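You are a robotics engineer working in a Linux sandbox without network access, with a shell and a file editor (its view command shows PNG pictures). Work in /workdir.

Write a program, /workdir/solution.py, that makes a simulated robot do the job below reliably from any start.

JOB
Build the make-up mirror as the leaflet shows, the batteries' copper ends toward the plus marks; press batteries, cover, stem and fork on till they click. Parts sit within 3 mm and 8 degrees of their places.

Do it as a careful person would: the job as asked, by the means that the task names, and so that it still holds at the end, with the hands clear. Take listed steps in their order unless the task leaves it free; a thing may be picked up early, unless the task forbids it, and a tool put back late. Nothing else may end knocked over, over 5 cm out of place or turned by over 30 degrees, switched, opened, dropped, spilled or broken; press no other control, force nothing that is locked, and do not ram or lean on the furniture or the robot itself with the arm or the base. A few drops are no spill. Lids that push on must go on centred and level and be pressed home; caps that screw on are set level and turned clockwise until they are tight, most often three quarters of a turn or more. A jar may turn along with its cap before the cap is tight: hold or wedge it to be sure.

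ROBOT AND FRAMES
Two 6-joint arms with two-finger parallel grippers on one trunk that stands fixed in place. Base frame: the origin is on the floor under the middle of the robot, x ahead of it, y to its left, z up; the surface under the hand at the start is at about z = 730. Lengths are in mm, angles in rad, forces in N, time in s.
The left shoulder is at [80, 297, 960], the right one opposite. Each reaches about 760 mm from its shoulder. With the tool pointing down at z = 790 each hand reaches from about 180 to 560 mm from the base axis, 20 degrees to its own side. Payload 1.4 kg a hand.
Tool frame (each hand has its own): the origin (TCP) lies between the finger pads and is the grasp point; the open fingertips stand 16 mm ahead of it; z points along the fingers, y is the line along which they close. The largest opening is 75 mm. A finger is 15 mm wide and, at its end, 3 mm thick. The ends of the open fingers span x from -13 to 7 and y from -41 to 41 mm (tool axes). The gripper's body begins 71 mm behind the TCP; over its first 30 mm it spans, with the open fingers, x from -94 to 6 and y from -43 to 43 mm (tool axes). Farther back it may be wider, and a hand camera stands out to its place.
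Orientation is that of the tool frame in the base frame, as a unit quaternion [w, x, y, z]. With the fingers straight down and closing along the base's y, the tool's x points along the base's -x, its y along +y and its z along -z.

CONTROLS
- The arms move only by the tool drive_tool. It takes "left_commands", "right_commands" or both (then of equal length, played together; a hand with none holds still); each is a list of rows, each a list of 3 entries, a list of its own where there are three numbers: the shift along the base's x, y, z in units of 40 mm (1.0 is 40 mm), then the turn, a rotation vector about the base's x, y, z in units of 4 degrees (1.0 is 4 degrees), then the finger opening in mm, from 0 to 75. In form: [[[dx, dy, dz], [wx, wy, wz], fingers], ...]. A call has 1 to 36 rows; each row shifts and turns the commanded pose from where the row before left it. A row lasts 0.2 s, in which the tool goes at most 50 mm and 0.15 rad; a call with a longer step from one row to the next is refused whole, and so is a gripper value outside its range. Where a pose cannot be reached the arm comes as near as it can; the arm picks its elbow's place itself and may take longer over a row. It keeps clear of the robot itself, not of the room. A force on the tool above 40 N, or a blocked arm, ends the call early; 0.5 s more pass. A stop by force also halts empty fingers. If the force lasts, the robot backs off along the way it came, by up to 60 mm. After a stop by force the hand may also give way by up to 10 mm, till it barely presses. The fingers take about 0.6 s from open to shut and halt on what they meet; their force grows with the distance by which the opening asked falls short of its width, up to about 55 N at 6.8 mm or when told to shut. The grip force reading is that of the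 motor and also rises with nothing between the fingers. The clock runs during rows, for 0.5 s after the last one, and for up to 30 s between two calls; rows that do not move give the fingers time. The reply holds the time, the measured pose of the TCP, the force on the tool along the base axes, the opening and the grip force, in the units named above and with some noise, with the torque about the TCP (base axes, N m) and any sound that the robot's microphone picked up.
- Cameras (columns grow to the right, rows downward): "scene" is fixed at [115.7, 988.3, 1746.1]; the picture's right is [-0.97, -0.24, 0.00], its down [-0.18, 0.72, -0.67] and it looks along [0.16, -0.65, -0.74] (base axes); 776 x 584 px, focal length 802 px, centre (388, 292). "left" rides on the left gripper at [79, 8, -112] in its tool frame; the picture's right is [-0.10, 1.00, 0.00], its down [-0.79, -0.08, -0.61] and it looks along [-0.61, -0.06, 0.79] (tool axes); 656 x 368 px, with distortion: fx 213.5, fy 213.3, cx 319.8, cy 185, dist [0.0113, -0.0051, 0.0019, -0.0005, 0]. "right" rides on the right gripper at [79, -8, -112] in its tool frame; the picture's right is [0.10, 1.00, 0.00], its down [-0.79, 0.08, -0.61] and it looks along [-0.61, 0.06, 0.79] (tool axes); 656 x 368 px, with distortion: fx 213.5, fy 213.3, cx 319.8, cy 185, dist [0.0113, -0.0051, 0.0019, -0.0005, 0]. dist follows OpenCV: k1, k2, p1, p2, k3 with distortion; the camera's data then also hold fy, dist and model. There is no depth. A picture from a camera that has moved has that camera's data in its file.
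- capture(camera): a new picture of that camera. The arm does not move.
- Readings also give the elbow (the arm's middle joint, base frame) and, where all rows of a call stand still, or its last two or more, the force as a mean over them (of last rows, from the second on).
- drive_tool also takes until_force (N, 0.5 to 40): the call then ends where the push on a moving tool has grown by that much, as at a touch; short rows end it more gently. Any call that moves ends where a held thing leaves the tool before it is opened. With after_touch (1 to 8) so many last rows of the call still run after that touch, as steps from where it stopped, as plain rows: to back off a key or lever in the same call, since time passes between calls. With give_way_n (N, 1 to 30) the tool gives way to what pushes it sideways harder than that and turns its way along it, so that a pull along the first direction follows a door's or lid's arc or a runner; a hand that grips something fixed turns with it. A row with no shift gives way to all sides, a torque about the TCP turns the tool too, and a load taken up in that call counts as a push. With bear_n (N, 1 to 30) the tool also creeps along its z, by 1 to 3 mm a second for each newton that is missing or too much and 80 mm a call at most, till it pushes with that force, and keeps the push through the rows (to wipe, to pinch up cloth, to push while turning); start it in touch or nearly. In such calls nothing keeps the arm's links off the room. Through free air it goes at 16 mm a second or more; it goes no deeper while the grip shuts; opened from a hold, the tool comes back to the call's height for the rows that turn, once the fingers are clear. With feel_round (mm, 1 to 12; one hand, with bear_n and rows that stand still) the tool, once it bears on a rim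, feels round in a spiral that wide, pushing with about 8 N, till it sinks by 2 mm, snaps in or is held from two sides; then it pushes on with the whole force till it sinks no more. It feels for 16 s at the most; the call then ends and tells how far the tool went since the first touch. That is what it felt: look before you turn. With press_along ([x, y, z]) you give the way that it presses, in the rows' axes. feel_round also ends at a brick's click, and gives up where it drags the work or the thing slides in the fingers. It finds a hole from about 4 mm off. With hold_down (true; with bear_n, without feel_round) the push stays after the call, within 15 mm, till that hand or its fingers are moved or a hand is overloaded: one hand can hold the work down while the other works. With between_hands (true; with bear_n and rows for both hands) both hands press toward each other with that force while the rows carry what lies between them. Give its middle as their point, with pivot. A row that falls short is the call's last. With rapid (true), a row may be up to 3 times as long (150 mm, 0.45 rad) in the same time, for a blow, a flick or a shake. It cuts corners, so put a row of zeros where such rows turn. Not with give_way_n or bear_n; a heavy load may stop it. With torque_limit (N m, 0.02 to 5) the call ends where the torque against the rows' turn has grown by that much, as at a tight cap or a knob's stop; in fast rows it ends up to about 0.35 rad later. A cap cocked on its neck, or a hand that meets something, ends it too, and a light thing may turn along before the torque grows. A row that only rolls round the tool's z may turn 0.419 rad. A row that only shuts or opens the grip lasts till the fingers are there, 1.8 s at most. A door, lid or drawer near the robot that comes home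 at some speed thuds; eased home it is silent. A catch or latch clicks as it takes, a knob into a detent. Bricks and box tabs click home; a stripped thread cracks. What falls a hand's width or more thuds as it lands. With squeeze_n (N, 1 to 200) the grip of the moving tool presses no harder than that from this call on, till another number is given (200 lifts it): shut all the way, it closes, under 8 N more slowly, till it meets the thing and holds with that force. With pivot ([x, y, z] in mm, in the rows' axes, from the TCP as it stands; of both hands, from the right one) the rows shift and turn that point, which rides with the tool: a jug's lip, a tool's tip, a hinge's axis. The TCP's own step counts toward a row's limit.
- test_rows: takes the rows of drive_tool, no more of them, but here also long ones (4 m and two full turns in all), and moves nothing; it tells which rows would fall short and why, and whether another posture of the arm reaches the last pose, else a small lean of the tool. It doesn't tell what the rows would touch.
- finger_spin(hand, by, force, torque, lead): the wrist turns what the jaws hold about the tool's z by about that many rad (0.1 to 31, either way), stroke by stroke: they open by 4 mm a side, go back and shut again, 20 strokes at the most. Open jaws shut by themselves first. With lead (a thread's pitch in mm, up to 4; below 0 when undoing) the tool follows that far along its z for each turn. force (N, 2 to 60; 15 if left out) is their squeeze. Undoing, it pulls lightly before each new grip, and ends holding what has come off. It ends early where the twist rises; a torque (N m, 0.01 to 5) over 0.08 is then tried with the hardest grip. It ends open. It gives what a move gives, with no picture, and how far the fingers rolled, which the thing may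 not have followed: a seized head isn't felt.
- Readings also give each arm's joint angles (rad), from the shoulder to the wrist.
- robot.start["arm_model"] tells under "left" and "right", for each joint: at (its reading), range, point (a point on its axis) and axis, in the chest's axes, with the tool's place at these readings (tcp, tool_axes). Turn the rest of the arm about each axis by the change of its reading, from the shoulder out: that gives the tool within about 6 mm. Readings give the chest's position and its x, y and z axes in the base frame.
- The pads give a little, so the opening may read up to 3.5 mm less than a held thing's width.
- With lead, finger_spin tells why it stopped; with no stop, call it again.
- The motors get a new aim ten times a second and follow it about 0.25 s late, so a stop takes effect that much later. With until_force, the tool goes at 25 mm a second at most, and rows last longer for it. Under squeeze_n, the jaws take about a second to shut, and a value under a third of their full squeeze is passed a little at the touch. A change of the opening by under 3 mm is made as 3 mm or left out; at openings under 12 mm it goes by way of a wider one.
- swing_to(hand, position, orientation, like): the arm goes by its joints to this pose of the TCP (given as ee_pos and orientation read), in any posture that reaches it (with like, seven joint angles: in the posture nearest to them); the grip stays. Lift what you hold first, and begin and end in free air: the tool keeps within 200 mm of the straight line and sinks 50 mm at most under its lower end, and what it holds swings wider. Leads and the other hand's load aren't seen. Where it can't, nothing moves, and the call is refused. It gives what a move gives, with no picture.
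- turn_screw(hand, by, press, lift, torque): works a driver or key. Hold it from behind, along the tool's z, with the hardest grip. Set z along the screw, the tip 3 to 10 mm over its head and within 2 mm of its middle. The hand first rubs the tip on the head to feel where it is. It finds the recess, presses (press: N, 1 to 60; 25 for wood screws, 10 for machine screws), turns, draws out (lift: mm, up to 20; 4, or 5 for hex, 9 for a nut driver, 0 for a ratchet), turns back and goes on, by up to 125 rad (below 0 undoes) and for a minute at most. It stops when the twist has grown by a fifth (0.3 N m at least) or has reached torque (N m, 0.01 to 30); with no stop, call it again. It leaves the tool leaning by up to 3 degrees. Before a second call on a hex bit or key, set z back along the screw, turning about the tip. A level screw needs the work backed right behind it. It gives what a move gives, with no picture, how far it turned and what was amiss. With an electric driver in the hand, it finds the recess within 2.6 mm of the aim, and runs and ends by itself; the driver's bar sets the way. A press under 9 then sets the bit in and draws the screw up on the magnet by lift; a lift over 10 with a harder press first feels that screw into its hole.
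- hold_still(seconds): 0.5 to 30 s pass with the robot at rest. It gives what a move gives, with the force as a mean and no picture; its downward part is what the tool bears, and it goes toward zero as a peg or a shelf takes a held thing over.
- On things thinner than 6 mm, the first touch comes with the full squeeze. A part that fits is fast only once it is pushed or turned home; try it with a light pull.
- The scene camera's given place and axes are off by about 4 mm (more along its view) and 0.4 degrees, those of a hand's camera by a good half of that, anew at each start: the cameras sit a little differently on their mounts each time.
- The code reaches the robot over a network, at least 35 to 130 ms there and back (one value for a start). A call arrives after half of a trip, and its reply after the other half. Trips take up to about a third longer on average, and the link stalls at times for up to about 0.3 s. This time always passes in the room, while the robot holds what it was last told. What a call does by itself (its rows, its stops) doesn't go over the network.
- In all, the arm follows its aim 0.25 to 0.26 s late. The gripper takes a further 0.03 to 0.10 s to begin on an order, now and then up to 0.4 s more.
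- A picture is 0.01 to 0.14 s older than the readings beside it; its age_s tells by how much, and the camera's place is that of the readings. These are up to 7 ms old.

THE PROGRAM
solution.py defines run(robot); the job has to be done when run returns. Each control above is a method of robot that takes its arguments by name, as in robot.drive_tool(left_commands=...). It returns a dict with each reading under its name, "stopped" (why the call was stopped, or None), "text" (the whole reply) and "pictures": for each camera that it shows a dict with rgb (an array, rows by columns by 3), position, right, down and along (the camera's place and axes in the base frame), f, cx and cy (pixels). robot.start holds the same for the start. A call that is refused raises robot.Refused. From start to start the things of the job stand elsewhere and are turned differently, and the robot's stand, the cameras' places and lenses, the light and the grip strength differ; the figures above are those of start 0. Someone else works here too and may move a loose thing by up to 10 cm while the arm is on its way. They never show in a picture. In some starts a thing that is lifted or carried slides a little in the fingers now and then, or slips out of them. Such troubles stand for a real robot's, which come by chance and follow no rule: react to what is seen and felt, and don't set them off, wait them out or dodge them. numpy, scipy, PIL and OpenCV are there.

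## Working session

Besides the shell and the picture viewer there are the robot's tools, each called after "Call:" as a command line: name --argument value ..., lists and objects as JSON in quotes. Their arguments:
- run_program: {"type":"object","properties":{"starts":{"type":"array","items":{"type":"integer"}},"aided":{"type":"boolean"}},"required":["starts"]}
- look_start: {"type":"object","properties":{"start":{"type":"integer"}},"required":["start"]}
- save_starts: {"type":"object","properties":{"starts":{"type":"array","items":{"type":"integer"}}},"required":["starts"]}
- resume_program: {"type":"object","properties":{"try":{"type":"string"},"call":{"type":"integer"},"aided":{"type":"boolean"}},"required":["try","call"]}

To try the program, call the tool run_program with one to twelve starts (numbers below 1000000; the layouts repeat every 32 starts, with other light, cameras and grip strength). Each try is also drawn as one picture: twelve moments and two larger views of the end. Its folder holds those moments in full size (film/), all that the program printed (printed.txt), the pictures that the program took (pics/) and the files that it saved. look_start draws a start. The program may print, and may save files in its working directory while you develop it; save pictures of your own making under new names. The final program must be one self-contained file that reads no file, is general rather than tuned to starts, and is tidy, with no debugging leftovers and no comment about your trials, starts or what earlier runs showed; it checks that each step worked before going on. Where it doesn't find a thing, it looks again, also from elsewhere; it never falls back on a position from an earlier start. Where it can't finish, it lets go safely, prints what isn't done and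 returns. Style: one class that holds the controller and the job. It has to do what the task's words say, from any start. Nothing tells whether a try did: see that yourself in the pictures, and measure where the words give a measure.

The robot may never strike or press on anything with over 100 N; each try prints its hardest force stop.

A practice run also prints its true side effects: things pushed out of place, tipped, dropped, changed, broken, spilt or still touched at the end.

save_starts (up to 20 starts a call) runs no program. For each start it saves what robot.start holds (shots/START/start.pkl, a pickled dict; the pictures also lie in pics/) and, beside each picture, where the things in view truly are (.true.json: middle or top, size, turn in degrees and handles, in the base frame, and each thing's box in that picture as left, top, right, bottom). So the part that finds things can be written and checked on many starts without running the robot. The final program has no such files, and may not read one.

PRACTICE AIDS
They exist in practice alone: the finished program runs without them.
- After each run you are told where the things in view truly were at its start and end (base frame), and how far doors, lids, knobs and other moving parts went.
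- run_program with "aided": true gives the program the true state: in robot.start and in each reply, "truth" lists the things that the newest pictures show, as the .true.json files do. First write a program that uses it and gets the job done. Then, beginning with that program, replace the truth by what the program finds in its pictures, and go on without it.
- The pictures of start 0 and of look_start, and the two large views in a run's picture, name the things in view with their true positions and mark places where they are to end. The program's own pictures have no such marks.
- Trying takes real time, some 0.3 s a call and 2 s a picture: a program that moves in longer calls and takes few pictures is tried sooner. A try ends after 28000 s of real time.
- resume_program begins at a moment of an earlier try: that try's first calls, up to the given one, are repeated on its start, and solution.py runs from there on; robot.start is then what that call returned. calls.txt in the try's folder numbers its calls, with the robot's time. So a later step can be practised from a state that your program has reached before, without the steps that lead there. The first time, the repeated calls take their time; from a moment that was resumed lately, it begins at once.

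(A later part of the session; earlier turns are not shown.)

```bash
cd /workdir && cat src/d_motion.py
```

```text
# What is learnt about the robot and the room as the job goes on, as one vector with its covariance: for each arm the
# error of its foot, of its joints' zeros and of its camera's mount, and a stray error of the joints that fades as they
# move; then how far the board, the base and each part lie from where they were first put down in the model.
FOOT, ZERO, MOUNT, STRAY = ({h: slice(24 * i + 6 * k, 24 * i + 6 * k + 6) for i, h in enumerate(HANDS)} for k in range(4))
PLACE = {name: slice(48 + 6 * i, 54 + 6 * i) for i, name in enumerate(('board', 'base', *PARTS))}
STRAY_SPREAD = np.array([0.07, 0.07, 0.08, 0.13, 0.13, 0.13]) * DEG
ARM_GUESS = np.r_[0, 0, 0, 0, -0.8 * DEG, np.zeros(19)]
ARM_ROOT = np.diag(np.r_[4.5, 5, 2.5, np.array([0.3, 0.3, 0.1, 0.6, 0.5, 0.5, 2.6, 1.5, 2.4]) * DEG, 1.7, 1.7, 2.2, [0.2 * DEG] * 3, STRAY_SPREAD])
ARM_ROOT[[0, 2], 9] = 6.5, -1.2

# What keeps each arm from its orders, beside friction, is learnt apart: a standing error of each joint and the weight in the hand.
TRAIL_SPREAD = np.r_[np.array([0.06, 0.2, 0.15, 0.12, 0.1, 0.06]) * DEG, 0]
TRAIL_NOISE = np.array([0.2, 0.24, 0.3, 0.28, 0.16, 0.18]) * DEG
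NUDGES = np.transpose(grid(*[np.array([0, -0.4, 0.4, -0.75, 0.75, -1.2, 1.2]) * DEG] * 6))


def spread(place, angle):
    """A spread for each of a pose's six values, from mm and degrees; each may be one number or three."""
    return np.r_[place + np.zeros(3), angle * np.full(3, DEG)]


# How far a part may slide in the fingers, in the tool's axes, and how far a thing may be shoved and still be followed.
SLIDE = spread((4, 0.3, 4), (1, 10, 1))
SHOVE = spread((7, 7, 2), (4, 4, 10))


class Failure(Exception):
    """A step did not work out."""


class MirrorBuilder:
    """The controller and the job."""

    def __init__(self, robot):
        self.robot = robot
        self.reply = robot.start
        self.random = np.random.default_rng(0)
        self.state = np.r_[ARM_GUESS, ARM_GUESS, np.zeros(6 * len(PLACE))]
        self.doubt = np.zeros((len(self.state),) * 2)
        self.doubt[:24, :24] = self.doubt[24:48, 24:48] = ARM_ROOT @ ARM_ROOT.T
        self.commanded = {h: self.read_pose(h) for h in HANDS}
        self.order = {h: backward(h, self.commanded[h]) for h in HANDS}
        self.trail = {h: np.zeros(7) for h in HANDS}
        self.trail_doubt = {h: np.diag(TRAIL_SPREAD ** 2) for h in HANDS}
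        self.last_seen_at = {h: self.motors(h) for h in HANDS}
        self.opening = {h: 75.0 for h in HANDS}
        self.grips = {kind: grips(kind) for kind in ALIKE}
        self.things = {}
        self.lost, self.done = set(), set()
        self.hold, self.taken_at, self.failed_holds = None, None, []
        self.heard_click, self.finishing_tries = False, 0
        self.seat_of = {'first battery': ('base', shift(-64, 13, 33)), 'second battery': ('base', shift(-64, -13, 33)),
                        'cover': ('base', shift(-64, 0, 22)), 'dish': ('base', shift(64, 0, 22)), 'stem': ('base', shift(z=22)),
                        'fork': ('stem', shift(z=84)), 'mirror': ('fork', shift(z=88))}
        self.put('stand', 'stand', np.eye(4))
        self.mount = {}
        for h in HANDS:
            picture = robot.capture(camera=h)['pictures'][h]
            axes = Rotation.from_matrix(np.array([picture[k] for k in ('right', 'down', 'along')]).T)
            self.mount[h] = inverse(self.commanded[h]) @ pose(axes.as_matrix(), picture['position'])

    # ------------------------------------------------------------ where the arms are

    def read_pose(self, hand):
        w, x, y, z = self.reply[hand + '_orientation']
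        return pose(Rotation.from_quat([x, y, z, w]).as_matrix(), self.reply[hand + '_ee_pos'])

    def motors(self, hand):
        """The joint readings, refined by the reading of the tool's place, which has more digits."""
        q = joints_from_reading(hand, self.reply[hand + '_joint angles'])
        at = forward(hand, q)[:3, 3]
        J = jacobian(hand, q, at)[:3]
        return q + J.T @ np.linalg.solve(J @ J.T + 2e4 * np.eye(3), self.reply[hand + '_ee_pos'] - at)

    def gap(self, hand):
        return self.reply[hand + '_finger_gap']

    def bent(self, hand):
        """The motors' angles with what the links bend beyond them."""
        q = self.motors(hand)
        lag = self.order[hand] - q
        lag[0] = np.clip(lag[0], -0.6 * DEG, 0.6 * DEG)
        return q + SAG * burden(hand, q) - GIVE * lag

    def posture(self, hand):
        """The true angles of the joints."""
        return self.bent(hand) + self.state[ZERO[hand]] + self.state[STRAY[hand]]

    def foot(self, hand, state=None):
        at = shift(*SHOULDER[hand])
        return at @ twist((self.state if state is None else state)[..., FOOT[hand]]) @ inverse(at)

    def tool(self, hand, q=None):
        """The true pose of the tool, now or in the postures q."""
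        return self.foot(hand) @ forward(hand, self.posture(hand) if q is None else q)

    def solve(self, hand, T):
        return backward(hand, inverse(self.foot(hand)) @ T)

    def eye(self, hand, state=None):
        """The camera's pose in the tool's frame."""
        return self.mount[hand] @ twist((self.state if state is None else state)[..., MOUNT[hand]])

    # ------------------------------------------------------------ where the things are

    def put(self, name, kind, T, doubt=None, anchor=None, frame=None):
        """Starts afresh on a thing's pose, with a doubt as for looseness. It rides on its anchor, a hand or a thing."""
        self.things[name] = Record(kind=kind, anchor=anchor, home=inverse(self.where(anchor)) @ T)
        if name in PLACE:
            at = PLACE[name]
            self.state[at] = self.doubt[at, :] = self.doubt[:, at] = 0
            self.loosen(name, doubt, frame)

    def looseness(self, name, doubt, frame=None):
        """The covariance of a thing's moving by about so much along and about the axes of a frame, or the room's at its middle."""
        T = self.where(name)
        frame = shift(*middle_of(self.things[name].kind, T)) if frame is None else frame
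        root = untwist(inverse(T) @ frame @ twist(np.diag(doubt) * 1e-3) @ inverse(frame) @ T).T * 1e3
        return root @ root.T

    def loosen(self, name, doubt, frame=None):
        self.doubt[PLACE[name], PLACE[name]] += self.looseness(name, doubt, frame)

    def reckon_turned(self, name, R):
        """Takes a thing to be turned by R in its own frame from how it was known."""
        at, axes = PLACE[name], np.kron(np.eye(2), R[:3, :3])
        self.things[name].home = self.things[name].home @ R
        self.state[at], self.doubt[at] = self.state[at] @ axes, axes.T @ self.doubt[at]
        self.doubt[:, at] = self.doubt[:, at] @ axes

    def where(self, name, state=None, bents=None):
        """The pose in the room of a thing or of a hand's tool: as known now, or for other states and readings."""
        state = self.state if state is None else state
        if name is None:
            return np.eye(4)
        if name in HANDS:
            q = (bents[name] if bents else self.bent(name)) + state[..., ZERO[name]] + state[..., STRAY[name]]
            return self.foot(name, state) @ forward(name, q)
        return self.where(self.things[name].anchor, state, bents) @ self.on_anchor(name, state)

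    def on_anchor(self, name, state=None):
        home = self.things[name].home
        return home @ twist((self.state if state is None else state)[..., PLACE[name]]) if name in PLACE else home

    def held(self, hand):
        """The name of what the hand holds, or None."""
        return next((name for name, thing in self.things.items() if thing.anchor == hand), None)

    def known(self, name):
        """Whether a thing's place is known, and that of all it rides on."""
        return name not in self.things or name not in self.lost and self.known(self.things[name].anchor)

    def scenery(self, *but):
        """The shapes and poses of the things that are not in a hand, by name."""
        return {name: (SHAPES[t.kind], self.where(name)) for name, t in self.things.items() if t.anchor not in HANDS and name not in but}

    # ------------------------------------------------------------ keeping clear

    def load(self, hand):
        """The balls that ride on the tool: the hand's own, and points on what it holds."""
        name = self.held(hand)
        if name is None:
            return hand_balls(hand, self.opening[hand])
        return np.vstack([hand_balls(hand, self.gap(hand)), surface_balls(self.things[name].kind, self.on_anchor(name))])

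    def balls(self, hand, q, on_tool):
        centres, radii = arm_balls(hand, q, on_tool)
        return carry(self.foot(hand), centres), radii

    def clearance(self, hand, q, on_tool=None, scenery=None, alone=False, cap=35.0, give=0.0):
        """For each posture, how far the arm is from the table and the board (lowered by give), from the things,
        from its own shoulder and, unless alone, from the other arm."""
        centres, radii = self.balls(hand, q, self.load(hand) if on_tool is None else on_tool)
        least = np.minimum((centres[..., 2] - radii).min(-1) - TABLE + give, cap)
        for name, (shape, T) in (self.scenery() if scenery is None else scenery).items():
            T = shift(z=-give) @ T if name == 'board' else T
            corners = carry(T, shape.corners)
            near = ((centres > corners.min(0) - cap - radii[:, None]) & (centres < corners.max(0) + cap + radii[:, None])).all(-1)
            i, j = np.nonzero(near)
            local = carry(inverse(T), centres[i, j])
            near = np.maximum(local - shape.high, shape.low - local).max(1) - radii[j] < least[i]
            i, j, local = i[near], j[near], local[near]
            for k in range(0, len(i), 20000):
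                np.minimum.at(least, i[k:k + 20000], distance(shape, local[k:k + 20000]) - radii[j[k:k + 20000]])
        few = np.flatnonzero((radii > 12) | (np.arange(len(radii)) % 7 == 0))
        low, outer = few[few < len(ARM_BALLS[1])], few[few >= len(ARM_BALLS[1]) + len(ARM_BALLS[2])]
        apart = norm(centres[:, low, None] - centres[:, None, outer]) - radii[low, None] - radii[outer]
        least = np.minimum(least, np.where(apart < 0, apart, cap).min((1, 2)))
        if not alone:
            other = other_hand(hand)
            theirs, their_radii = self.balls(other, self.posture(other), self.load(other))
            for k in np.flatnonzero((their_radii > 12) | (np.arange(len(theirs)) % 7 == 0)):
                least = np.minimum(least, (norm(centres[:, few] - theirs[k]) - radii[few]).min(-1) - their_radii[k] - 25)
        return least

    def between(self, hand, a, b, step=35.0):
        """Postures from a (left out) to b, such that the tool goes at most about so far from one to the next."""
        T = forward(hand, a + np.linspace(0, 1, 13)[:, None] * (b - a))
        d = untwist(inverse(T[:-1]) @ T[1:])
        count = int(np.ceil(max(norm(d[:, :3]).max(), norm(d[:, 3:]).max() * 320, 0.01) * 12 / step))
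        return a + np.linspace(0, 1, count + 1)[1:, None] * (b - a)

    def route(self, hand, goal, tries=50):
        """Postures by way of which the arm gets to the goal with room to spare, or None. Ways are grown from both ends."""
        on_tool, scenery, margin = self.load(hand), self.scenery(), 28.0
        ends = np.array([self.posture(hand), goal])
        room, tips = self.clearance(hand, ends), self.tool(hand, ends)[:, :3, 3]

        def roomy(q):
            away = norm(self.tool(hand, q)[:, None, :3, 3] - tips)
            return self.clearance(hand, q, on_tool, scenery) >= np.minimum(margin, (room - 2 + margin / 140 * away).min(1))

        def free(a, b):
            path = self.between(hand, a, b, 20)
            return roomy(path[::-4]).all() and roomy(path).all()

        def shortened(way):
            k = next(k for k in range(len(way) - 1, 0, -1) if k == 1 or free(way[0], way[k]))
            return [way[k]] + (shortened(way[k:]) if k < len(way) - 1 else [])

        if room[1] < 0:
            return None
        if free(*ends):
            return [goal]
        trees = [[ends[0]]], [[ends[1]]]
        for attempt in range(tries):
            side = attempt % 2
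            way = trees[side][self.random.integers(len(trees[side]))]
            T, by = self.tool(hand, way[-1]), self.random.uniform(0, 1, (3, 40))
            vias = np.vstack([self.solve(hand, shift(z=120 * by[0]) @ T @ shift(z=-80 * by[1])),
                              way[-1] + by[0, :, None] * (HIGH - way[-1]) * (0, 1, 1, 0, 0, 0) + 0.4 * by[2, :, None] * self.random.normal(size=(40, 6))])
            vias = np.clip(vias, LOWEST, HIGHEST)
            merit = self.clearance(hand, vias, on_tool, scenery, cap=90.0) - 15 * (norm(vias - way[-1]) + norm(vias - ends[1 - side]))
            via = next((v for v in vias[np.argsort(-merit)[:48:6]] if free(way[-1], v)), None)
            if via is not None:
                trees[side].append(way + [via])
                for other in sorted(trees[1 - side], key=lambda w: -self.tool(hand, w[-1])[2, 3] + 50 * norm(w[-1] - via))[:4]:
                    if free(via, other[-1]):
                        return shortened((way + [via] + other[::-1])[::1 - 2 * side])
            if attempt > 8:
                margin = max(8.0, margin - 0.8)
        return None

    # ------------------------------------------------------------ moving

    def send(self, hand, orders, opening=None, rest=1, **options):
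        """Sends these angles to the motors, one set a row; tells whether all rows ran."""
        if opening is not None:
            self.opening[hand] = float(np.clip(opening, 0, 75))
        rows = []
        for goal in list(orders) + [None] * rest:
            goal = self.order[hand] if goal is None else np.clip(goal, LOWEST - SLACK, HIGHEST + SLACK)
            for q in self.between(hand, self.order[hand], goal, 45):
                T, last = forward(hand, q), self.commanded[hand]
                turned = Rotation.from_matrix(T[:3, :3] @ last[:3, :3].T).as_rotvec()
                rows.append([((T[:3, 3] - last[:3, 3]) / 40).tolist(), (turned / (4 * DEG)).tolist(), self.opening[hand]])
                self.order[hand], self.commanded[hand] = q, T
        for k in range(0, len(rows), 36):
            self.reply = self.robot.drive_tool(**{hand + '_commands': rows[k:k + 36]}, **options)
            self.heard_click |= 'snap' in self.reply['text']
            if self.reply['stopped'] or 'short by' in self.reply['text']:
                self.take_over(hand)
                return False
        return True

    def take_over(self, hand):
        """After rows that did not run as told, makes the pose that the tool has its commanded one."""
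        T = self.read_pose(hand)
        if not self.reply['stopped']:
            with suppress(self.robot.Refused):
                self.reply = self.robot.swing_to(hand=hand, position=self.reply[hand + '_ee_pos'], orientation=self.reply[hand + '_orientation'])
        self.commanded[hand], self.order[hand] = T, backward(hand, T)

    def lever(self, hand, q, point):
        """How a point of the room that rides with the tool shifts and turns with each joint."""
        return jacobian(hand, q, carry(inverse(self.foot(hand)), point[None])[0])

    def leaning(self, hand, q, point):
        """How far the motors have to be told beyond the posture q for the point to push down with one newton."""
        return -self.lever(hand, q, point)[2] / STIFFNESS

    def trailing(self, hand, q):
        """The matrix that turns what is learnt of an arm into how far its joints stay behind their orders in the posture q."""
        name = self.held(hand)
        load = middle_of(self.things[name].kind, self.tool(hand, q) @ self.on_anchor(name)) if name else None
        return np.c_[np.eye(6), -self.leaning(hand, q, load) if name else np.zeros(6)]

    def order_for(self, hand, q, heading):
        """What the motors have to be told for the joints to come to rest at q, each from the side that its heading gives."""
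        torques = burden(hand, q)
        friction = (FRICTION + LOAD_FRICTION * np.abs(torques)) * (1 + GIVE) * heading
        return q - self.state[ZERO[hand]] - self.state[STRAY[hand]] - SAG * torques + friction + self.trailing(hand, q) @ self.trail[hand]

    def follow(self, hand, path, opening=None, free=False, **options):
        """Follows the postures of a path. If it runs slowly through free air, it teaches how the joints trail."""
        start = turned = last = self.posture(hand)
        heading, orders = np.zeros(6), []
        for q in path:
            moves = np.abs(q - last) > 0.15 * DEG
            turned = np.where(moves & (np.sign(q - last) != heading), last, turned)
            heading, last = np.where(moves, np.sign(q - last), heading), np.where(moves, q, last)
            orders.append(self.order_for(hand, np.where(heading, q, start), heading))
        if not self.send(hand, orders, opening, **options):
            raise Failure('the %s arm was held up' % hand)
        now, doubt = self.posture(hand), self.trail_doubt[hand]
        doubt += np.diag(np.square(TRAIL_SPREAD)) * min(0.01 + 0.3 * norm(now - start), 0.3)
        ran = free & ((now - turned) * heading > 0.25 * DEG) & ((last - turned) * heading > 0.5 * DEG)
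        H, error = self.trailing(hand, now)[ran], (path[-1] - now)[ran]
        cover = H @ doubt @ H.T + np.diag(TRAIL_NOISE[ran] ** 2)
        gain, limit = doubt @ H.T @ np.linalg.inv(cover), 2.5 * np.sqrt(np.diag(cover))
        self.trail[hand] += gain @ np.clip(error, -limit, limit)
        doubt -= gain @ H @ doubt

    def line(self, hand, start, goal, step):
        """The postures on the tool's straight way from one pose (left out) to another."""
        d = untwist(inverse(start) @ goal)
        count = int(max(norm(d[:3]), 200 * norm(d[3:])) / step) + 1
        return self.solve(hand, start @ twist(np.linspace(0, 1, count + 1)[1:, None] * d))

    def glide(self, hand, T, step=5.0, free=True, **options):
        self.follow(hand, self.line(hand, self.tool(hand), T, step), free=free, **options)

    def trim(self, hand, goal, frame, within):
        """Corrects the tool's pose until the origin of a frame in the room, carried along from the goal, is within so much
        along its axes. A joint that moves at all jumps, so only those are moved that are worth their scatter."""
        for _ in range(4):
            q, now = self.posture(hand), self.tool(hand) @ inverse(goal) @ frame
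            error = untwist(inverse(now) @ frame) / spread(within, 2)
            if norm(error[:3]) < 1:
                break
            J = np.kron(np.eye(2), frame[:3, :3].T) @ self.lever(hand, q, now[:3, 3]) / spread(within, 2)[:, None]
            costs = norm(NUDGES @ J.T - error) ** 2 + (NUDGES != 0) @ (norm(J.T) * TRAIL_NOISE) ** 2
            self.follow(hand, [q + 1.15 * NUDGES[np.argmin(costs)]])

    def reach(self, hand, goal, opening=None, tries=50):
        """Moves an arm to a posture if there is a free way; tells whether there was."""
        way = self.route(hand, goal, tries)
        if way:
            stops = [self.posture(hand)] + way
            path = np.vstack(stops[:1] + [self.between(hand, a, b) for a, b in zip(stops, way)])
            self.follow(hand, np.vstack([path[1:-1], self.between(hand, path[-2], goal, 12)]), opening)
        return bool(way)

    def travel(self, hand, goal, opening=None):
        """Moves an arm to a posture, with the other taken out of its way if need be."""
        if not self.reach(hand, goal, opening, 12):
            self.park(other_hand(hand))
            if not self.reach(hand, goal, opening):
                raise Failure('no free way for the %s arm' % hand)

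    def park(self, hand):
        """Takes an arm out of the other's way."""
        goal = HIGH + (0.75 if hand == 'left' else -0.75, 0, 0, 0, 0, 0)
        if np.abs(self.posture(hand) - goal).max() > 0.1:
            self.reach(hand, goal)
```

```bash
cd /workdir && cat src/e_look.py src/f_plan.py
```

```text
    # ------------------------------------------------------------ looking

    def outlook(self, hand, **picture):
        """A view from where the hand is now."""
        view = Record(hand=hand, bents={h: self.bent(h) for h in HANDS}, gaps={h: self.gap(h) for h in HANDS}, scores={}, **picture)
        self.aim(view)
        return view

    def snap(self, hand):
        return self.outlook(hand, **develop(self.robot.capture(camera=hand)['pictures'][hand]))

    def camera(self, view, state):
        return self.where(view.hand, state, view.bents) @ self.eye(view.hand, state)

    def aim(self, *views):
        """Works out where views were taken from and what stood in their way."""
        for view in views:
            view.camera = self.camera(view, self.state)
            view.screens = [(h, finger_shape(view.gaps[h]), self.where(h, None, view.bents), 2.0) for h in HANDS]
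            view.screens += [(name, SHAPES[t.kind], self.where(name, None, view.bents), 1.0 if t.anchor in HANDS else -0.5)
                             for name, t in self.things.items() if t.kind in SCREENING and self.known(name)]
            other = other_hand(view.hand)
            centres, radii = self.balls(other, view.bents[other] + self.state[ZERO[other]], hand_balls(other, 0))
            view.balls = np.c_[centres, radii][radii > 10]

    def learn(self, view, name):
        """Fits a thing in a view and corrects all that is known by it. Tells whether it is there; None if it is hidden."""
        kind, anchor = self.things[name].kind, self.things[name].anchor
        states = self.state + np.vstack([np.zeros(len(self.state)), 1e-4 * np.eye(len(self.state))])
        M = inverse(self.camera(view, states)) @ self.where(name, states, view.bents)
        H = untwist(inverse(M[0]) @ M[1:]).T / 1e-4
        cover = H @ self.doubt @ H.T + np.diag((spread(0.2, 0.25) if name in PARTS else spread((0.1, 0.1, 0.2), 0.03)) ** 2)
        terms = [(view, name, SHAPES[kind], M[0], np.eye(4))]
        fit, upset = register(terms, cover, self.random), 0
        if fit.support < 25:
            return None
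        if fit.score < 1.35 * LEAST_SCORE[kind]:
            wider = register(terms, 4 * cover, self.random)
            fit = wider if wider.merit > fit.merit + 2 else fit
        if name in self.things.keys() - self.done - {'board'}:
            moved = self.looseness(name, SLIDE, self.tool(anchor)) if anchor in HANDS else self.looseness(name, SHOVE)
            moved = self.looseness(name, SHOVE * (1, 1, 0, 0, 0, 1)) if name == 'base' else moved
            wider = register(terms, cover + moved, self.random)
            fit, upset = (wider, moved) if wider.merit > fit.merit + 3 else (fit, 0)
        view.scores[name] = fit.score, fit.support, np.any(upset)
        if fit.score < LEAST_SCORE[kind]:
            return False
        cover += upset
        self.doubt[PLACE[name], PLACE[name]] += upset
        gain = self.doubt @ H.T @ np.linalg.inv(cover)
        self.state += gain @ untwist(fit.pose)
        self.doubt -= gain @ (cover - np.linalg.inv(np.linalg.inv(cover) + 0.5 * fit.information)) @ gain.T
        if name == 'stem' and name not in self.done:
            roll, evidence = stem_roll(view, M[0] @ fit.pose)
            self.reckon_turned(name, turn(2, roll * (evidence > 1 + 4 * abs(roll))))
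        self.aim(view)
        return True

    def absorb(self, view, *names):
        """Learns from the board, the base and the named parts in a view that was taken after the arms had moved on."""
        for hand in HANDS:
            at, moved = STRAY[hand], norm(view.bents[hand] - self.last_seen_at[hand])
            if moved > 0.002:
                kept = 0.92 * np.exp(-moved / 0.6)
                self.last_seen_at[hand] = view.bents[hand]
                self.state[at] *= kept
                self.doubt[at, :] *= kept
                self.doubt[:, at] *= kept
                self.doubt[at, at] += (1 - kept ** 2) * np.diag(STRAY_SPREAD ** 2)
        self.aim(view)
        view.shows = {name: self.learn(view, name) for name in dict.fromkeys(('board', 'base', *names))
                      if name in self.things and self.known(name)}

    def look(self, hand, *names):
        view = self.snap(hand)
        self.absorb(view, *names)
        return view

    def viewpoints(self, hand, target, near, far, lowest=40 * DEG, highest=90 * DEG, wide=0.4, count=6000):
        """Random postures in which the camera has the target in the part of its picture that the fingers leave free."""
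        draw = self.random.uniform
        toward = turn(2, draw(0, 2 * PI, count)) @ turn(1, PI / 2 + np.arcsin(draw(np.sin(lowest), np.sin(highest), count)))
        cameras = shift(*target) @ toward @ turn(2, draw(0, 2 * PI, count)) @ shift(z=-draw(near, far, count))
        cameras = cameras @ turn(0, -draw(0.15, 0.45, count)) @ turn(1, draw(-wide, wide, count))
        q = self.solve(hand, cameras @ inverse(self.eye(hand)))
        ok = leeway(q) > 0.05
        return q[ok], cameras[ok]

    def first_free(self, hand, q, cost, margin=30.0, **options):
        """The cheapest of the postures that has room around it, or None."""
        order = np.argsort(cost)
        for k in range(0, min(len(order), 600), 60):
            chunk = order[k:k + 60]
            free = chunk[self.clearance(hand, q[chunk], **options) >= margin]
            if len(free):
                return q[free[0]]
        return None

    def watch(self, hand, name, points, near, far, lowest, highest, unlike=()):
        """Brings a camera to where it shows the points of a thing, from another side than the given eyes; tells whether it could."""
        target = points.mean(0)
        q, cameras = self.viewpoints(hand, target, near, far, lowest, highest, 0.65, 12000)
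        rays = cameras[:, :3, 3] - target
        cost = 0.004 * norm(rays) + 0.15 * norm(q - self.posture(hand))
        for eye in unlike:
            cost += 1.5 * (unit(rays) @ unit(eye - target)) ** 2
        order = np.argsort(cost + self.random.exponential(0.5, len(cost)))[:900]
        order = order[self.clearance(hand, q[order]) >= 25][:60]
        view = self.outlook(hand)
        view.screens = [screen for screen in view.screens if screen[0] != hand]
        for k in order:
            view.camera = cameras[k]
            cost[k] += 3 * (1 - unscreened(view, carry(inverse(view.camera), points), name).mean())
        return any(self.reach(hand, q[k], None if self.held(hand) else 0, 12) for k in order[np.argsort(cost[order])][:4])

    # ------------------------------------------------------------ the survey

    def survey(self):
        """Finds the board, learns the errors of both arms from views of it, and returns those views."""
        self.put('unknown', 'unknown', np.eye(4))
        views = []
        for hand, side in zip(HANDS, (1, -1)):
            self.park(other_hand(hand))
            self.travel(hand, self.solve(hand, shift(310, 120 * side, 960) @ turn(1, PI)), opening=0)
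            views.append(self.snap(hand))
        self.put('board', 'board', find_board(views), spread((25, 25, 0), (0, 0, 6)))
        for view in views:
            self.absorb(view)
        board = self.where('board')
        self.put('base', 'base', board @ shift(0, 20), spread((1.5, 1.5, 0), (0, 0, 0.5)), 'board')
        self.put('fittings', 'fittings', board, anchor='board')
        self.put('rack', 'rack', board @ RACK, anchor='board')
        self.put('mirror', 'mirror', board @ RACK @ shift(z=59), spread(1, 1.5), 'board')
        return views + self.sweep()

    def sweep(self):
        """Views of the whole board, each hand's from postures as unlike as may be."""
        views = []
        for hand, side in zip(HANDS[::-1], (1, -1)):
            self.park(other_hand(hand))
            taken = [self.posture(hand)]
            for along in (0, 110, 220, 290, 220, 110, 0):
                target = carry(self.where('board'), np.array([[along * side, 0, 0]]))[0]
                q, _ = self.viewpoints(hand, target, 280, 380, 48 * DEG)
                novelty = norm((q[:, None] - np.array(taken)) * (1, 1, 1, 1, 1, 0.6)).min(1)
                goal = self.first_free(hand, q, -np.minimum(novelty, 1.2) + 0.15 * norm(q - taken[-1]))
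                if goal is not None and self.reach(hand, goal, None if self.held(hand) else 0, 12):
                    views.append(self.look(hand))
                    taken.append(goal)
        return views

    def spot(self, views, name, around=None, reach=0):
        """Seeks a part or the base in views and notes where it lies; tells whether it showed."""
        kind = PARTS.get(name, name)
        self.aim(*views)
        board = self.where('board')
        known = [board @ RACK @ shift(z=59)] * (name == 'mirror') + ([self.where(name)] if name in self.things else [])
        fits = seek(views, board, name, kind, self.random, around, reach, known) if views else []
        if not fits or fits[0].score < 0.9 * LEAST_SCORE[kind]:
            return False
        self.put(name, kind, fits[0].pose, spread((2.5, 2.5, 1.5), 3), 'board')
        self.lost.discard(name)
        return True

    def nearer_hand(self, point):
        """The hand that is best placed to look at a point; the other is taken out of its way."""
        near, far = sorted(HANDS, key=lambda h: norm(point - SHOULDER[h]) + 1000 * bool(self.held(h)))
        self.park(far)
        return near

    def inspect(self, name, *others):
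        """Takes two close looks at a part from different sides; tells whether one of them showed it."""
        points, views = surface_balls(PARTS[name], self.where(name))[:, :3], []
        hand = self.nearer_hand(points.mean(0))
        for _ in range(2):
            if self.watch(hand, name, points[::1 + len(points) // 30], 160, 280, 20 * DEG, 70 * DEG, [v.camera[:3, 3] for v in views]):
                views.append(self.look(hand, *others, name))
        return any(view.shows[name] for view in views)

    def find(self, name, around=None):
        """Looks for a part or the base: near a point or where it was last, and then all over the board."""
        self.lost.add(name)
        if around is None and name in self.things:
            around = middle_of(self.things[name].kind, self.where(name))
        if around is not None:
            points, views = np.r_[around[:2], BOARD + 15] + np.vstack([circle(r, 0, 8) for r in (35, 90)]), []
            hand = self.nearer_hand(around)
            for _ in range(3):
                if self.watch(hand, name, points, 270, 370, 45 * DEG, 90 * DEG, [v.camera[:3, 3] for v in views]):
                    views.append(self.look(hand))
            if self.spot(views, name, around, 135):
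                return
        if not self.spot(self.sweep(), name):
            raise Failure('the %s was not found' % name)

    def take_stock(self, views):
        """Finds the leaflet and the loose parts in the views."""
        board = self.where('board')
        self.aim(*views)
        self.put('leaflet', 'leaflet', find_leaflet(views, board, self.random), anchor='board')
        for name in ('fork', 'stem', 'dish', 'cover', 'first battery', 'second battery'):
            if not self.spot(views, name):
                self.lost.add(name)
        del self.things['unknown']

    # ------------------------------------------------------------ planning

    def seats(self, name):
        """The poses in which a part sits right."""
        on, place = self.seat_of[name]
        return self.where(on) @ place @ ALIKE[PARTS[name]]

    def strain(self, hand, tools, lift):
        """A cost for tool poses, by their tilt and by the joints' leeway there, when lifted and when drawn back."""
        room = leeway(self.solve(hand, np.stack([tools, shift(z=lift) @ tools, tools @ shift(z=-BACK)]))).min(0) + 0.04
        tilt = np.arccos(np.clip(-tools[..., 2, 2], -1, 1))
        return np.where(room > 0, 0.8 * tilt ** 2 + 0.06 / (np.abs(room) + 0.04), np.inf)

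    def crowding(self, hand, tools, openings, lift, scenery):
        """A cost for tool poses by how near they bring the empty hand to the things around."""
        costs = np.zeros(len(tools))
        for opening in np.unique(openings):
            T, on_tool = tools[openings == opening], hand_balls(hand, opening)
            room = np.full(len(T), 9.0)
            for stop in (T, T @ shift(z=-BACK / 3), T @ shift(z=-BACK), shift(z=lift) @ T):
                i = room > 1
                room[i] = np.minimum(room[i], self.clearance(hand, self.solve(hand, stop[i]), on_tool, scenery, True, 9.0, 4.0))
            costs[openings == opening] = np.where(room > 1, 4 / np.maximum(room, 1) - 4 / 9, np.inf)
        return costs

    def sunk(self, tools, openings):
        """How far the tools have to be drawn back so that the open fingertips stay just off the ground."""
        x, side, out = grid((-3, 7), (-1, 1), (0, 2.5))
        tips = np.stack(np.broadcast_arrays(x, side * (openings[..., None] / 2 + out), 16.0), -1)
        tips = carry(tools, tips)
        short = (ground(self.where('board'), tips) + 0.6 - tips[..., 2]).max(-1)
        return np.maximum(short, 0) / np.maximum(-tools[..., 2, 2], 0.2)

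    def cheapest(self, hand, tools, openings, costs, lift, scenery):
        """Of each row of tool poses the cheapest that has room: its cost with strain and crowding, and its column."""
        tries = np.full(costs.shape, np.inf)
        ok = np.isfinite(costs)
        tries[ok] = costs[ok] + self.strain(hand, tools[ok], lift)
        best, columns = np.full(len(tools), np.inf), np.zeros(len(tools), int)
        for column in np.argsort(tries, 1).T[:8]:
            bounds = tries[np.arange(len(column)), column]
            i = np.flatnonzero(bounds < np.minimum(best - 0.3, best.min() + 2.5))
            j = column[i]
            total = bounds[i] + self.crowding(hand, tools[i, j], openings[i, j], lift, scenery)
            columns[i], best[i] = np.where(total < best[i], j, columns[i]), np.minimum(total, best[i])
        return best, columns

    def picks(self, hand, name, T, holds, askew=False):
        """The ways to take a part that has the pose T: holds with their costs, and the tool's pose and opening for each.
        If askew, the fingers may also come at it aslant, so that it turns to them as they shut."""
        kind = PARTS[name]
        roll, yaw, more = grid(*(SLANTS[kind] if askew else ((0,), (0,))), HANDLING[kind].take * np.array([1, 0.6, 0.35]))
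        depths, openings = holds['depth'][:, None], np.minimum(holds['width'][:, None] + np.rint(more), 75)
        tools = T @ holds['pose'][:, None] @ shift(z=depths) @ turn(0, roll * DEG) @ turn(2, yaw * DEG) @ shift(z=-depths)
        back = self.sunk(tools, openings)
        tools = tools @ shift(z=-back)
        costs = holds['cost'][:, None] + 0.07 * np.hypot(roll, yaw) + 1.2 * (1 - more / more.max()) + 0.15 * np.maximum(depths + back - 11, 0) ** 2
        eyes = (tools @ shift(z=-BACK / 2) @ self.eye(hand))[..., :3, 3]
        costs += 1.5 * screened(SHAPES['stand'], eyes.reshape(-1, 3), middle_of(kind, T), 8.0).reshape(costs.shape)
        for failed in self.failed_holds:
            costs += 2.0 * (failed.hand == hand) * (norm(untwist(inverse(failed.tool) @ tools) / spread(15, 25)) < 1)
        scenery = self.scenery(name)
        if kind != 'dish':
            scenery[name] = SHAPES[kind], T
        costs, j = self.cheapest(hand, tools, openings, np.where(depths + back < 14, costs, np.inf), HANDLING[kind].frees, scenery)
        i = np.flatnonzero(np.isfinite(costs))
        holds = holds[i]
        holds['cost'], holds['pose'] = costs[i], holds['pose'] @ shift(z=-back[i, j[i]])
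        return Record(hand=hand, holds=holds, tools=tools[i, j[i]], openings=openings[i, j[i]])

    def placings(self, hand, name, places, holds, seated):
        """For each hold, the cost of letting the part go at the best of the places, and which place that is."""
        how = HANDLING[PARTS[name]]
        tools = places[None] @ holds['pose'][:, None]
        openings = np.minimum(holds['width'] + how.leave, 75)[:, None] + np.zeros(len(places))
        fine = holds['seats'][:, None] if seated else self.sunk(tools, openings) < 0.8
        blind = seated * 1.5 * ramp((tools @ self.eye(hand))[..., 2, 2], -0.5, 0)
        return self.cheapest(hand, tools, openings, np.where(fine, holds['cost'][:, None] + blind, np.inf),
                             how.rim + HOVER if seated else HOVER, self.scenery(name))

    def spots(self, name, count=600):
        """Poses in which the part can be set down on the board, away from all else."""
        kind, draw = PARTS[name], self.random.uniform
        rests = np.array([rest for rest, _ in RESTS[kind]])[self.random.integers(len(RESTS[kind]), size=count)]
        if kind in ('battery', 'stem'):
            rolls = turn(0, draw(-1, 1, count) * (0.9 if kind == 'battery' else PI) * (np.abs(rests[:, 2, 3]) > 1))
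            rests = shift(z=rests[:, 2, 3]) @ rolls @ shift(z=-rests[:, 2, 3]) @ rests
        spots = self.where('board') @ shift(draw(-290, 290, count), draw(-125, 125, count)) @ turn(2, draw(0, 2 * PI, count)) @ rests
        points = carry(spots, surface_balls(kind, np.eye(4))[:, :3])
        free = (np.abs(carry(inverse(self.where('board')), points)[..., :2]) < (320, 140)).all((1, 2))
        for shape, T in self.scenery(name, 'board').values():
            free[free] = distance(shape, carry(inverse(T), points[free])).min(1) > 18
        return spots[free]

    def best_move(self, name, starts, places, seated):
        moves = [Record(cost=np.inf)]
        for start in starts:
            if len(start.holds):
                costs, where = self.placings(start.hand, name, places, start.holds, seated)
                k = np.argmin(costs)
                moves.append(Record(cost=costs[k], hand=start.hand, hold=start.holds[k], tool=start.tools[k], opening=start.openings[k],
                                    goal=places[where[k]], seated=seated))
        return min(moves, key=lambda m: m.cost)

    def best_detour(self, name, starts):
        """The best move to a spot from which the part is easier to seat."""
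        grips, spots, ends = self.grips[PARTS[name]], self.spots(name), {}
        for hand in HANDS:
            costs = self.placings(hand, name, self.seats(name), grips, True)[0]
            ends[hand] = grips[np.isfinite(costs)]
            ends[hand]['cost'] = costs[np.isfinite(costs)]

        def guess(hand, holds):
            holds = holds[np.argsort(holds['cost'] + self.random.exponential(3.0, len(holds)))[:120]]
            tools = spots[:, None] @ holds['pose']
            costs = self.strain(hand, tools, HOVER) + holds['cost'] + np.where(self.sunk(tools, holds['width'] + 10) < 1.5, 0, np.inf)
            return costs.min(1, initial=99.0)

        guesses = np.min([guess(s.hand, s.holds) for s in starts], 0) + np.min([guess(h, ends[h]) for h in HANDS], 0)
        moves = [Record(cost=np.inf)]
        for spot in spots[np.argsort(guesses)[:8]]:
            moves.append(self.best_move(name, starts, spot[None], False))
            moves[-1].cost += DETOUR + min(self.picks(h, name, spot, ends[h]).holds['cost'].min(initial=30.0) for h in HANDS if len(ends[h]))
        return min(moves, key=lambda m: m.cost)

    def plan_move(self, name):
        """The best next move of a part: with which hand and hold, and whether to its seat or to a spot on the way there."""
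        kind, holder = PARTS[name], self.things[name].anchor
        best = Record(cost=np.inf)
        for askew in (False, True):
            if holder in HANDS:
                holds = np.array([self.hold])
                holds['pose'], holds['cost'] = inverse(self.on_anchor(name)), 0
                starts = [Record(hand=holder, holds=holds, tools=[None], openings=[None])]
            else:
                starts = [self.picks(h, name, self.where(name), self.grips[kind], askew) for h in HANDS]
            best = min(best, self.best_move(name, starts, self.seats(name), True), key=lambda m: m.cost)
            if best.cost > DETOUR + 1.2 and kind in RESTS and any(len(s.holds) for s in starts):
                best = min(best, self.best_detour(name, starts), key=lambda m: m.cost)
            if best.cost < 6:
                break
        return best
```

```bash
cd /workdir && cat src/g_hand.py src/h_job.py
```

```text
    # ------------------------------------------------------------ taking and letting go

    def grip(self, hand, opening, **options):
        self.send(hand, [], opening, rest=3, **options)

    def farthest(self, hand, poses):
        """The posture for the last of the tool poses that the arm can take with as much room as at the first."""
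        q = self.solve(hand, poses)
        room = self.clearance(hand, q, alone=True)
        return q[max(np.flatnonzero((leeway(q) > -0.04) & (room > min(room[0] - 1, 15))), default=0)]

    def take(self, name, move):
        """Picks a part up as planned and checks that the fingers have it. If it lies otherwise than planned for, it is left."""
        hand, kind = move.hand, PARTS[name]
        how, in_part = HANDLING[kind], inverse(self.where(name)) @ move.tool

        def tool(back=0.0):
            T = self.where(name) @ in_part
            return T @ shift(z=-back - self.sunk(T, np.array(move.opening)))

        self.opening[hand] = move.opening
        self.failed_holds.append(move)
        self.travel(hand, self.farthest(hand, tool(steps(BACK, BACK + 20, 10))), move.opening)
        self.loosen(name, spread((1, 1, 0.2), (0.3, 0.3, 1)))
        for _ in range(2):
            if self.look(hand, name).shows[name] is False:
                self.failed_holds.pop()
                raise self.lose(name, 'is not where it was')
            if norm(untwist(inverse(move.tool) @ tool()) / spread(9, 11)) > 1:
                self.failed_holds.pop()
                return
            if norm((tool(24) - self.tool(hand))[:3, 3]) > 7:
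                self.glide(hand, tool(24))
        self.trim(hand, tool(24), tool(8), (3, np.clip((move.opening - move.hold['width']) / 5, 1.3, 2.2), 5))
        self.glide(hand, tool(), free=False)
        off = untwist(inverse(self.tool(hand)) @ self.where(name) @ move.hold['pose']) * (1, 0, 1, 0, 1, 0)
        self.grip(hand, 0, squeeze_n=how.squeeze)
        self.hold, self.taken_at = move.hold.copy(), self.tool(hand)
        if not max(self.hold['width'] - 4.5, 0.8) < self.gap(hand) < self.hold['width'] + 2.5:
            self.grip(hand, move.opening)
            raise self.lose(name, 'was missed by the fingers')
        self.put(name, kind, self.tool(hand) @ twist(off) @ inverse(self.hold['pose']), spread((1, 0.4, 1), (1.5, 2.5, 1.5)), hand, self.tool(hand))
        self.trail[hand][-1], self.trail_doubt[hand][-1], self.trail_doubt[hand][:, -1] = how.weight, 0, 0
        self.trail_doubt[hand][-1, -1] = (0.4 * how.weight) ** 2
        self.withdraw(hand, shift(z=how.frees + steps(0, 20, 5)) @ self.tool(hand))
        self.look_at_held(name)

    def withdraw(self, hand, poses):
        self.glide(hand, self.tool(hand, self.farthest(hand, poses)), 7.0, free=False)

    def lose(self, name, why):
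        """Notes that a thing has to be looked for, and returns the failure that says why."""
        self.lost.add(name)
        return Failure('the %s %s' % (name, why))

    def check_grip(self, name):
        if self.gap(self.things[name].anchor) < max(self.hold['width'] - 6, 0.8):
            self.put(name, PARTS[name], settled(self.where('board'), PARTS[name], self.where(name)), spread(9, 9), 'board')
            raise self.lose(name, 'slipped out of the fingers')

    def look_at_held(self, name, *others):
        """Makes sure that a part is still in the hand and sees how it lies there, in a view that is returned."""
        hand = self.things[name].anchor
        self.check_grip(name)
        self.loosen(name, 0.12 * SLIDE, self.tool(hand))
        return self.look(hand, *others, name)

    def let_go(self, name, anchor, doubt):
        hand, kind = self.things[name].anchor, PARTS[name]
        T = self.where(name)
        self.grip(hand, min(self.gap(hand) + HANDLING[kind].leave + 1, 75))
        self.put(name, kind, T, doubt, anchor)
        self.withdraw(hand, self.tool(hand) @ shift(z=-steps(25, BACK, 10)))

    def holding_at(self, name, T):
        """The tool's pose at which the held part has the pose T."""
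        return T @ inverse(self.on_anchor(name))

    def set_down(self, name, spot):
        """Lays the held part on the board."""
        hand, over = self.things[name].anchor, max(HOVER, HANDLING[PARTS[name]].frees + 4)
        self.travel(hand, self.farthest(hand, self.holding_at(name, shift(z=over + steps(0, 20, 10)) @ spot)))
        self.look_at_held(name)
        self.glide(hand, self.holding_at(name, shift(z=over) @ spot))
        self.glide(hand, self.holding_at(name, shift(z=-3) @ spot), 3.0, free=False)
        self.let_go(name, 'board', spread((2, 2, 1), 3))
        if not self.look(hand, name).shows[name]:
            self.lost.add(name)

    # ------------------------------------------------------------ fitting

    def seat_near(self, name):
        """Of the poses in which a part sits right, that which is turned least from how it is."""
        seats = self.seats(name)
        return seats[np.argmin(norm(untwist(inverse(seats) @ self.where(name))[:, 3:]))]

    def offset(self, name):
        """How far a part is from its seat, along and about the seat's axes."""
        on, place = self.seat_of[name]
        frame = self.where(on) @ place
        return untwist(inverse(frame) @ self.where(name) @ inverse(self.seat_near(name)) @ frame)

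    def over_seat(self, name, height, aside=(0, 0)):
        """The tool's pose at which the held part is so high over its seat."""
        return self.holding_at(name, shift(*aside, height) @ self.seat_near(name))

    def support(self, name):
        """The parts on which a part's seat rests, from the lowest up."""
        on = self.seat_of[name][0]
        return (*self.support(on), on) if on in PARTS else ()

    def second_eye(self, name):
        """Brings the free hand's camera to where it shows the held part and its seat from the side; tells whether it could."""
        hand, kind = self.things[name].anchor, PARTS[name]
        points = np.vstack([surface_balls(kind, T)[:, :3] for T in (self.seat_near(name), self.where(name))])
        points = points[norm(points - self.seat_near(name)[:3, 3]) < (80 if kind == 'mirror' else 50)]
        eye = (self.tool(hand) @ self.eye(hand))[:3, 3]
        return self.watch(other_hand(hand), name, points[::1 + len(points) // 30], 150, 300, 15 * DEG, 60 * DEG, [eye])

    def jiggle(self, name, force):
        """Bears on the held part lightly, with half that force circling sideways, so that it slips down the bevels of its seat."""
        hand = self.things[name].anchor
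        q, around = self.posture(hand), self.random.uniform(0, 2 * PI) + np.arange(10) * PI / 4
        J = self.lever(hand, q, self.where(name)[:3, 3])[:3]
        torques = np.c_[np.r_[np.cos(around), 0] / 2, np.r_[np.sin(around), 0] / 2, -np.ones(11)] @ J
        self.send(hand, [self.order_for(hand, q, np.tanh(9 * t / (norm(J.T) + 20))) + force * t / STIFFNESS for t in torques])

    def peck(self, name, aside):
        """Lowers the held part gently toward its seat; tells whether it went in. If not, it is lifted again."""
        hand, how = self.things[name].anchor, HANDLING[PARTS[name]]
        self.glide(hand, self.over_seat(name, how.rim + 6, aside), 4.0)
        self.trim(hand, self.over_seat(name, how.rim + 6, aside), shift(z=how.rim) @ self.seat_near(name), (1.2, 1.2, 5))
        self.glide(hand, self.over_seat(name, how.caught - 3, aside), 4.0, free=False)
        for force, below in ((2.5, how.rim + 5), (3, how.rim + 1), (5, how.rim - 2.5)):
            if how.caught < self.offset(name)[2] < below and norm(self.offset(name)[:2]) < 4:
                self.jiggle(name, force)
        if self.offset(name)[2] < how.caught and norm(self.offset(name)[:2]) < 4:
            self.glide(hand, self.over_seat(name, -3), 4.0, free=False)
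            if self.offset(name)[2] > 5.5:
                self.jiggle(name, 4)
            if self.offset(name)[2] < 7:
                return True
        self.glide(hand, self.over_seat(name, how.rim + HOVER), free=False)
        return False

    def insert(self, name, goal):
        """Brings the held part into its seat, as far as it goes without force; tells whether it went in."""
        hand, how = self.things[name].anchor, HANDLING[PARTS[name]]
        support, watched = self.support(name), False
        self.travel(hand, self.farthest(hand, self.holding_at(name, shift(z=how.rim + HOVER + steps(0, 20, 10)) @ goal)))
        for attempt in range(6):
            self.loosen('base', spread((0.4, 0.4, 0), (0, 0, 0.2)))
            views = [self.look_at_held(name, *support)]
            if attempt == 0:
                self.glide(hand, self.over_seat(name, how.rim + HOVER))
                views.append(self.look(hand, *support, name))
            unsure = attempt > 0 or name in ('stem', 'fork', 'mirror') or not (views[-1].shows['base'] and views[-1].shows[name])
            if unsure and (not watched or attempt == 3):
                watched = self.second_eye(name) or watched
            if watched:
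                views.append(self.look(other_hand(hand), *support, name))
            if not any(view.shows['base'] for view in views):
                raise self.lose('base', 'is not where it was')
            if self.peck(name, self.random.normal(size=2) * 0.3 * attempt):
                return True
        return False

    def press(self, hand, point, most):
        """Presses down at a point, harder step by step, until it clicks, the point slips or the force is the most allowed.
        The arm is so soft that it has to be told to go far beyond the point."""
        local = carry(inverse(self.tool(hand)), point[None])
        goals = self.order[hand] + np.outer([f for f in PRESSES if f <= most], self.leaning(hand, self.posture(hand), point))
        stand = {'stand': self.scenery()['stand']}
        for goal in goals:
            room = self.clearance(hand, goal[None] + self.state[ZERO[hand]], hand_balls(hand, 0), stand, give=500)[0]
            if self.heard_click or room < -10 or (goal < LOWEST - SLACK).any() or (goal > HIGHEST + SLACK).any():
                break
            if not self.send(hand, [goal], rest=2) or norm(carry(self.tool(hand), local)[0, :2] - point[:2]) > 6:
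                break
        self.send(hand, [self.order_for(hand, self.posture(hand), 0)])

    def push_home(self, name):
        """Presses a part that lies in its seat with the shut fingertips."""
        def over(height, tool):
            return shift(*self.where(name)[:3, 3]) @ shift(z=HANDLING[PARTS[name]].top + height) @ tool

        way, lean, spin = grid(steps(0, 330, 30), steps(0, 50, 5), steps(0, 345, 15))
        tools = turn(2, way * DEG) @ turn(1, lean * DEG) @ turn(2, spin * DEG) @ DOWN @ shift(-2, 0, -16)
        options = []
        for hand in HANDS:
            costs = 0.02 * lean + self.random.uniform(0, 1, len(lean)) * (self.finishing_tries - 1)
            costs, j = self.cheapest(hand, over(7, tools)[None], np.zeros((1, len(tools))), costs[None], HOVER, self.scenery())
            options.append((costs[0], hand, tools[j[0]]))
        cost, hand, tool = min(options, key=lambda option: option[0])
        if np.isinf(cost):
            raise Failure('no hand can press the %s' % name)
        self.travel(hand, self.farthest(hand, over(HOVER + steps(0, 20, 10), tool)), 0)
        if self.clearance(hand, self.solve(hand, over(steps(-60, 0, 20), tool)), scenery={}, give=500).min() < 10:
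            self.park(other_hand(hand))
        self.look(hand, *self.support(name), name)
        self.glide(hand, over(7, tool))
        self.trim(hand, over(7, tool), over(7, np.eye(4)), (1.5, 1.5, 5))
        self.glide(hand, over(-3, tool), 3.0, free=False)
        self.press(hand, carry(self.tool(hand), np.array([[2, 0, 16]]))[0], PRESSES[-1])
        self.glide(hand, over(HOVER, tool), free=False)
        self.withdraw(hand, self.tool(hand) @ shift(z=-steps(10, 30, 10)))

    def seat(self, name, goal):
        """Puts the held part into its seat and presses on it as hard as the hold bears. If it won't go in, it is put back."""
        hand, how = self.things[name].anchor, HANDLING[PARTS[name]]
        self.heard_click, self.finishing_tries = False, 0
        if not self.insert(name, goal):
            self.put_back(name)
            raise Failure('the %s does not go into its seat' % name)
        self.press(hand, self.where(name)[:3, 3], how.bears)
        self.let_go(name, self.seat_of[name][0], spread(1, 1.5))
        self.look(hand, *self.support(name), name)

    def put_back(self, name):
        self.set_down(name, self.taken_at @ self.on_anchor(name))

    def sits_within(self, name, aside, height, degrees):
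        off = self.offset(name)
        return norm(off[:2]) < aside and abs(off[2]) < height and norm(off[3:]) < degrees * DEG

    def finish(self, name):
        """Presses a part that lies in its seat until it has clicked or, if it is not one that clicks, checks how it sits."""
        kind = PARTS[name]
        self.finishing_tries += 1
        if HANDLING[kind].top:
            if not self.heard_click:
                self.push_home(name)
            if self.heard_click:
                self.put(name, kind, self.seat_near(name), spread(0.4, 0.7), self.seat_of[name][0], self.seat_near(name))
                return self.done.add(name)
        if not self.inspect(name, *self.support(name)):
            raise self.lose(name, 'is not where it was left')
        if HANDLING[kind].top or not self.sits_within(name, 2.5, 2.8, 7.5):
            raise Failure('the %s is not home' % name)
        self.done.add(name)

    # ------------------------------------------------------------ the job

    def back_off(self):
        """Takes each hand that is close to something away from it."""
        for hand in HANDS:
            if self.clearance(hand, self.posture(hand)[None], alone=True)[0] < 12:
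                away, T = steps(0, BACK, 15), self.tool(hand)
                with suppress(Failure):
                    self.withdraw(hand, shift(z=away) @ T if self.held(hand) else T @ shift(z=-away))

    def advance(self, name):
        """Takes the next step toward having a part in its seat."""
        in_hand = name in map(self.held, HANDS)
        if in_hand:
            self.check_grip(name)
        for lost in ('base', name):
            if lost in self.lost:
                return self.find(lost)
        if not in_hand and (self.heard_click or self.finishing_tries < 3 and self.sits_within(name, 4, 8, 12)):
            return self.finish(name)
        move = self.plan_move(name)
        if np.isinf(move.cost):
            if in_hand:
                self.put_back(name)
            raise self.lose(name, 'cannot be moved by either hand')
        if not in_hand:
            self.take(name, move)
        elif move.seated:
            self.seat(name, move.goal)
        else:
            self.set_down(name, move.goal)

    def install(self, name):
        """Gets a part into its seat, trying anew after each trouble."""
        self.failed_holds, self.heard_click, self.finishing_tries, troubles = [], False, 0, []
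        for _ in range(40):
            try:
                self.advance(name)
            except Failure as trouble:
                troubles.append(str(trouble))
                self.back_off()
            if name in self.done:
                return
            if len(troubles) > 7:
                break
        raise Failure('; '.join(dict.fromkeys(troubles)))

    def build(self):
        try:
            self.take_stock(self.survey())
            for name in PARTS:
                self.install(name)
        except (Failure, self.robot.Refused) as trouble:
            print('Giving up: %s.' % trouble)
        for hand in HANDS:
            with suppress(Failure, self.robot.Refused):
                if self.held(hand):
                    self.put_back(self.held(hand))
                self.park(hand)
        if PARTS.keys() - self.done:
            print('Not fitted: %s.' % ', '.join(name for name in PARTS if name not in self.done))
```

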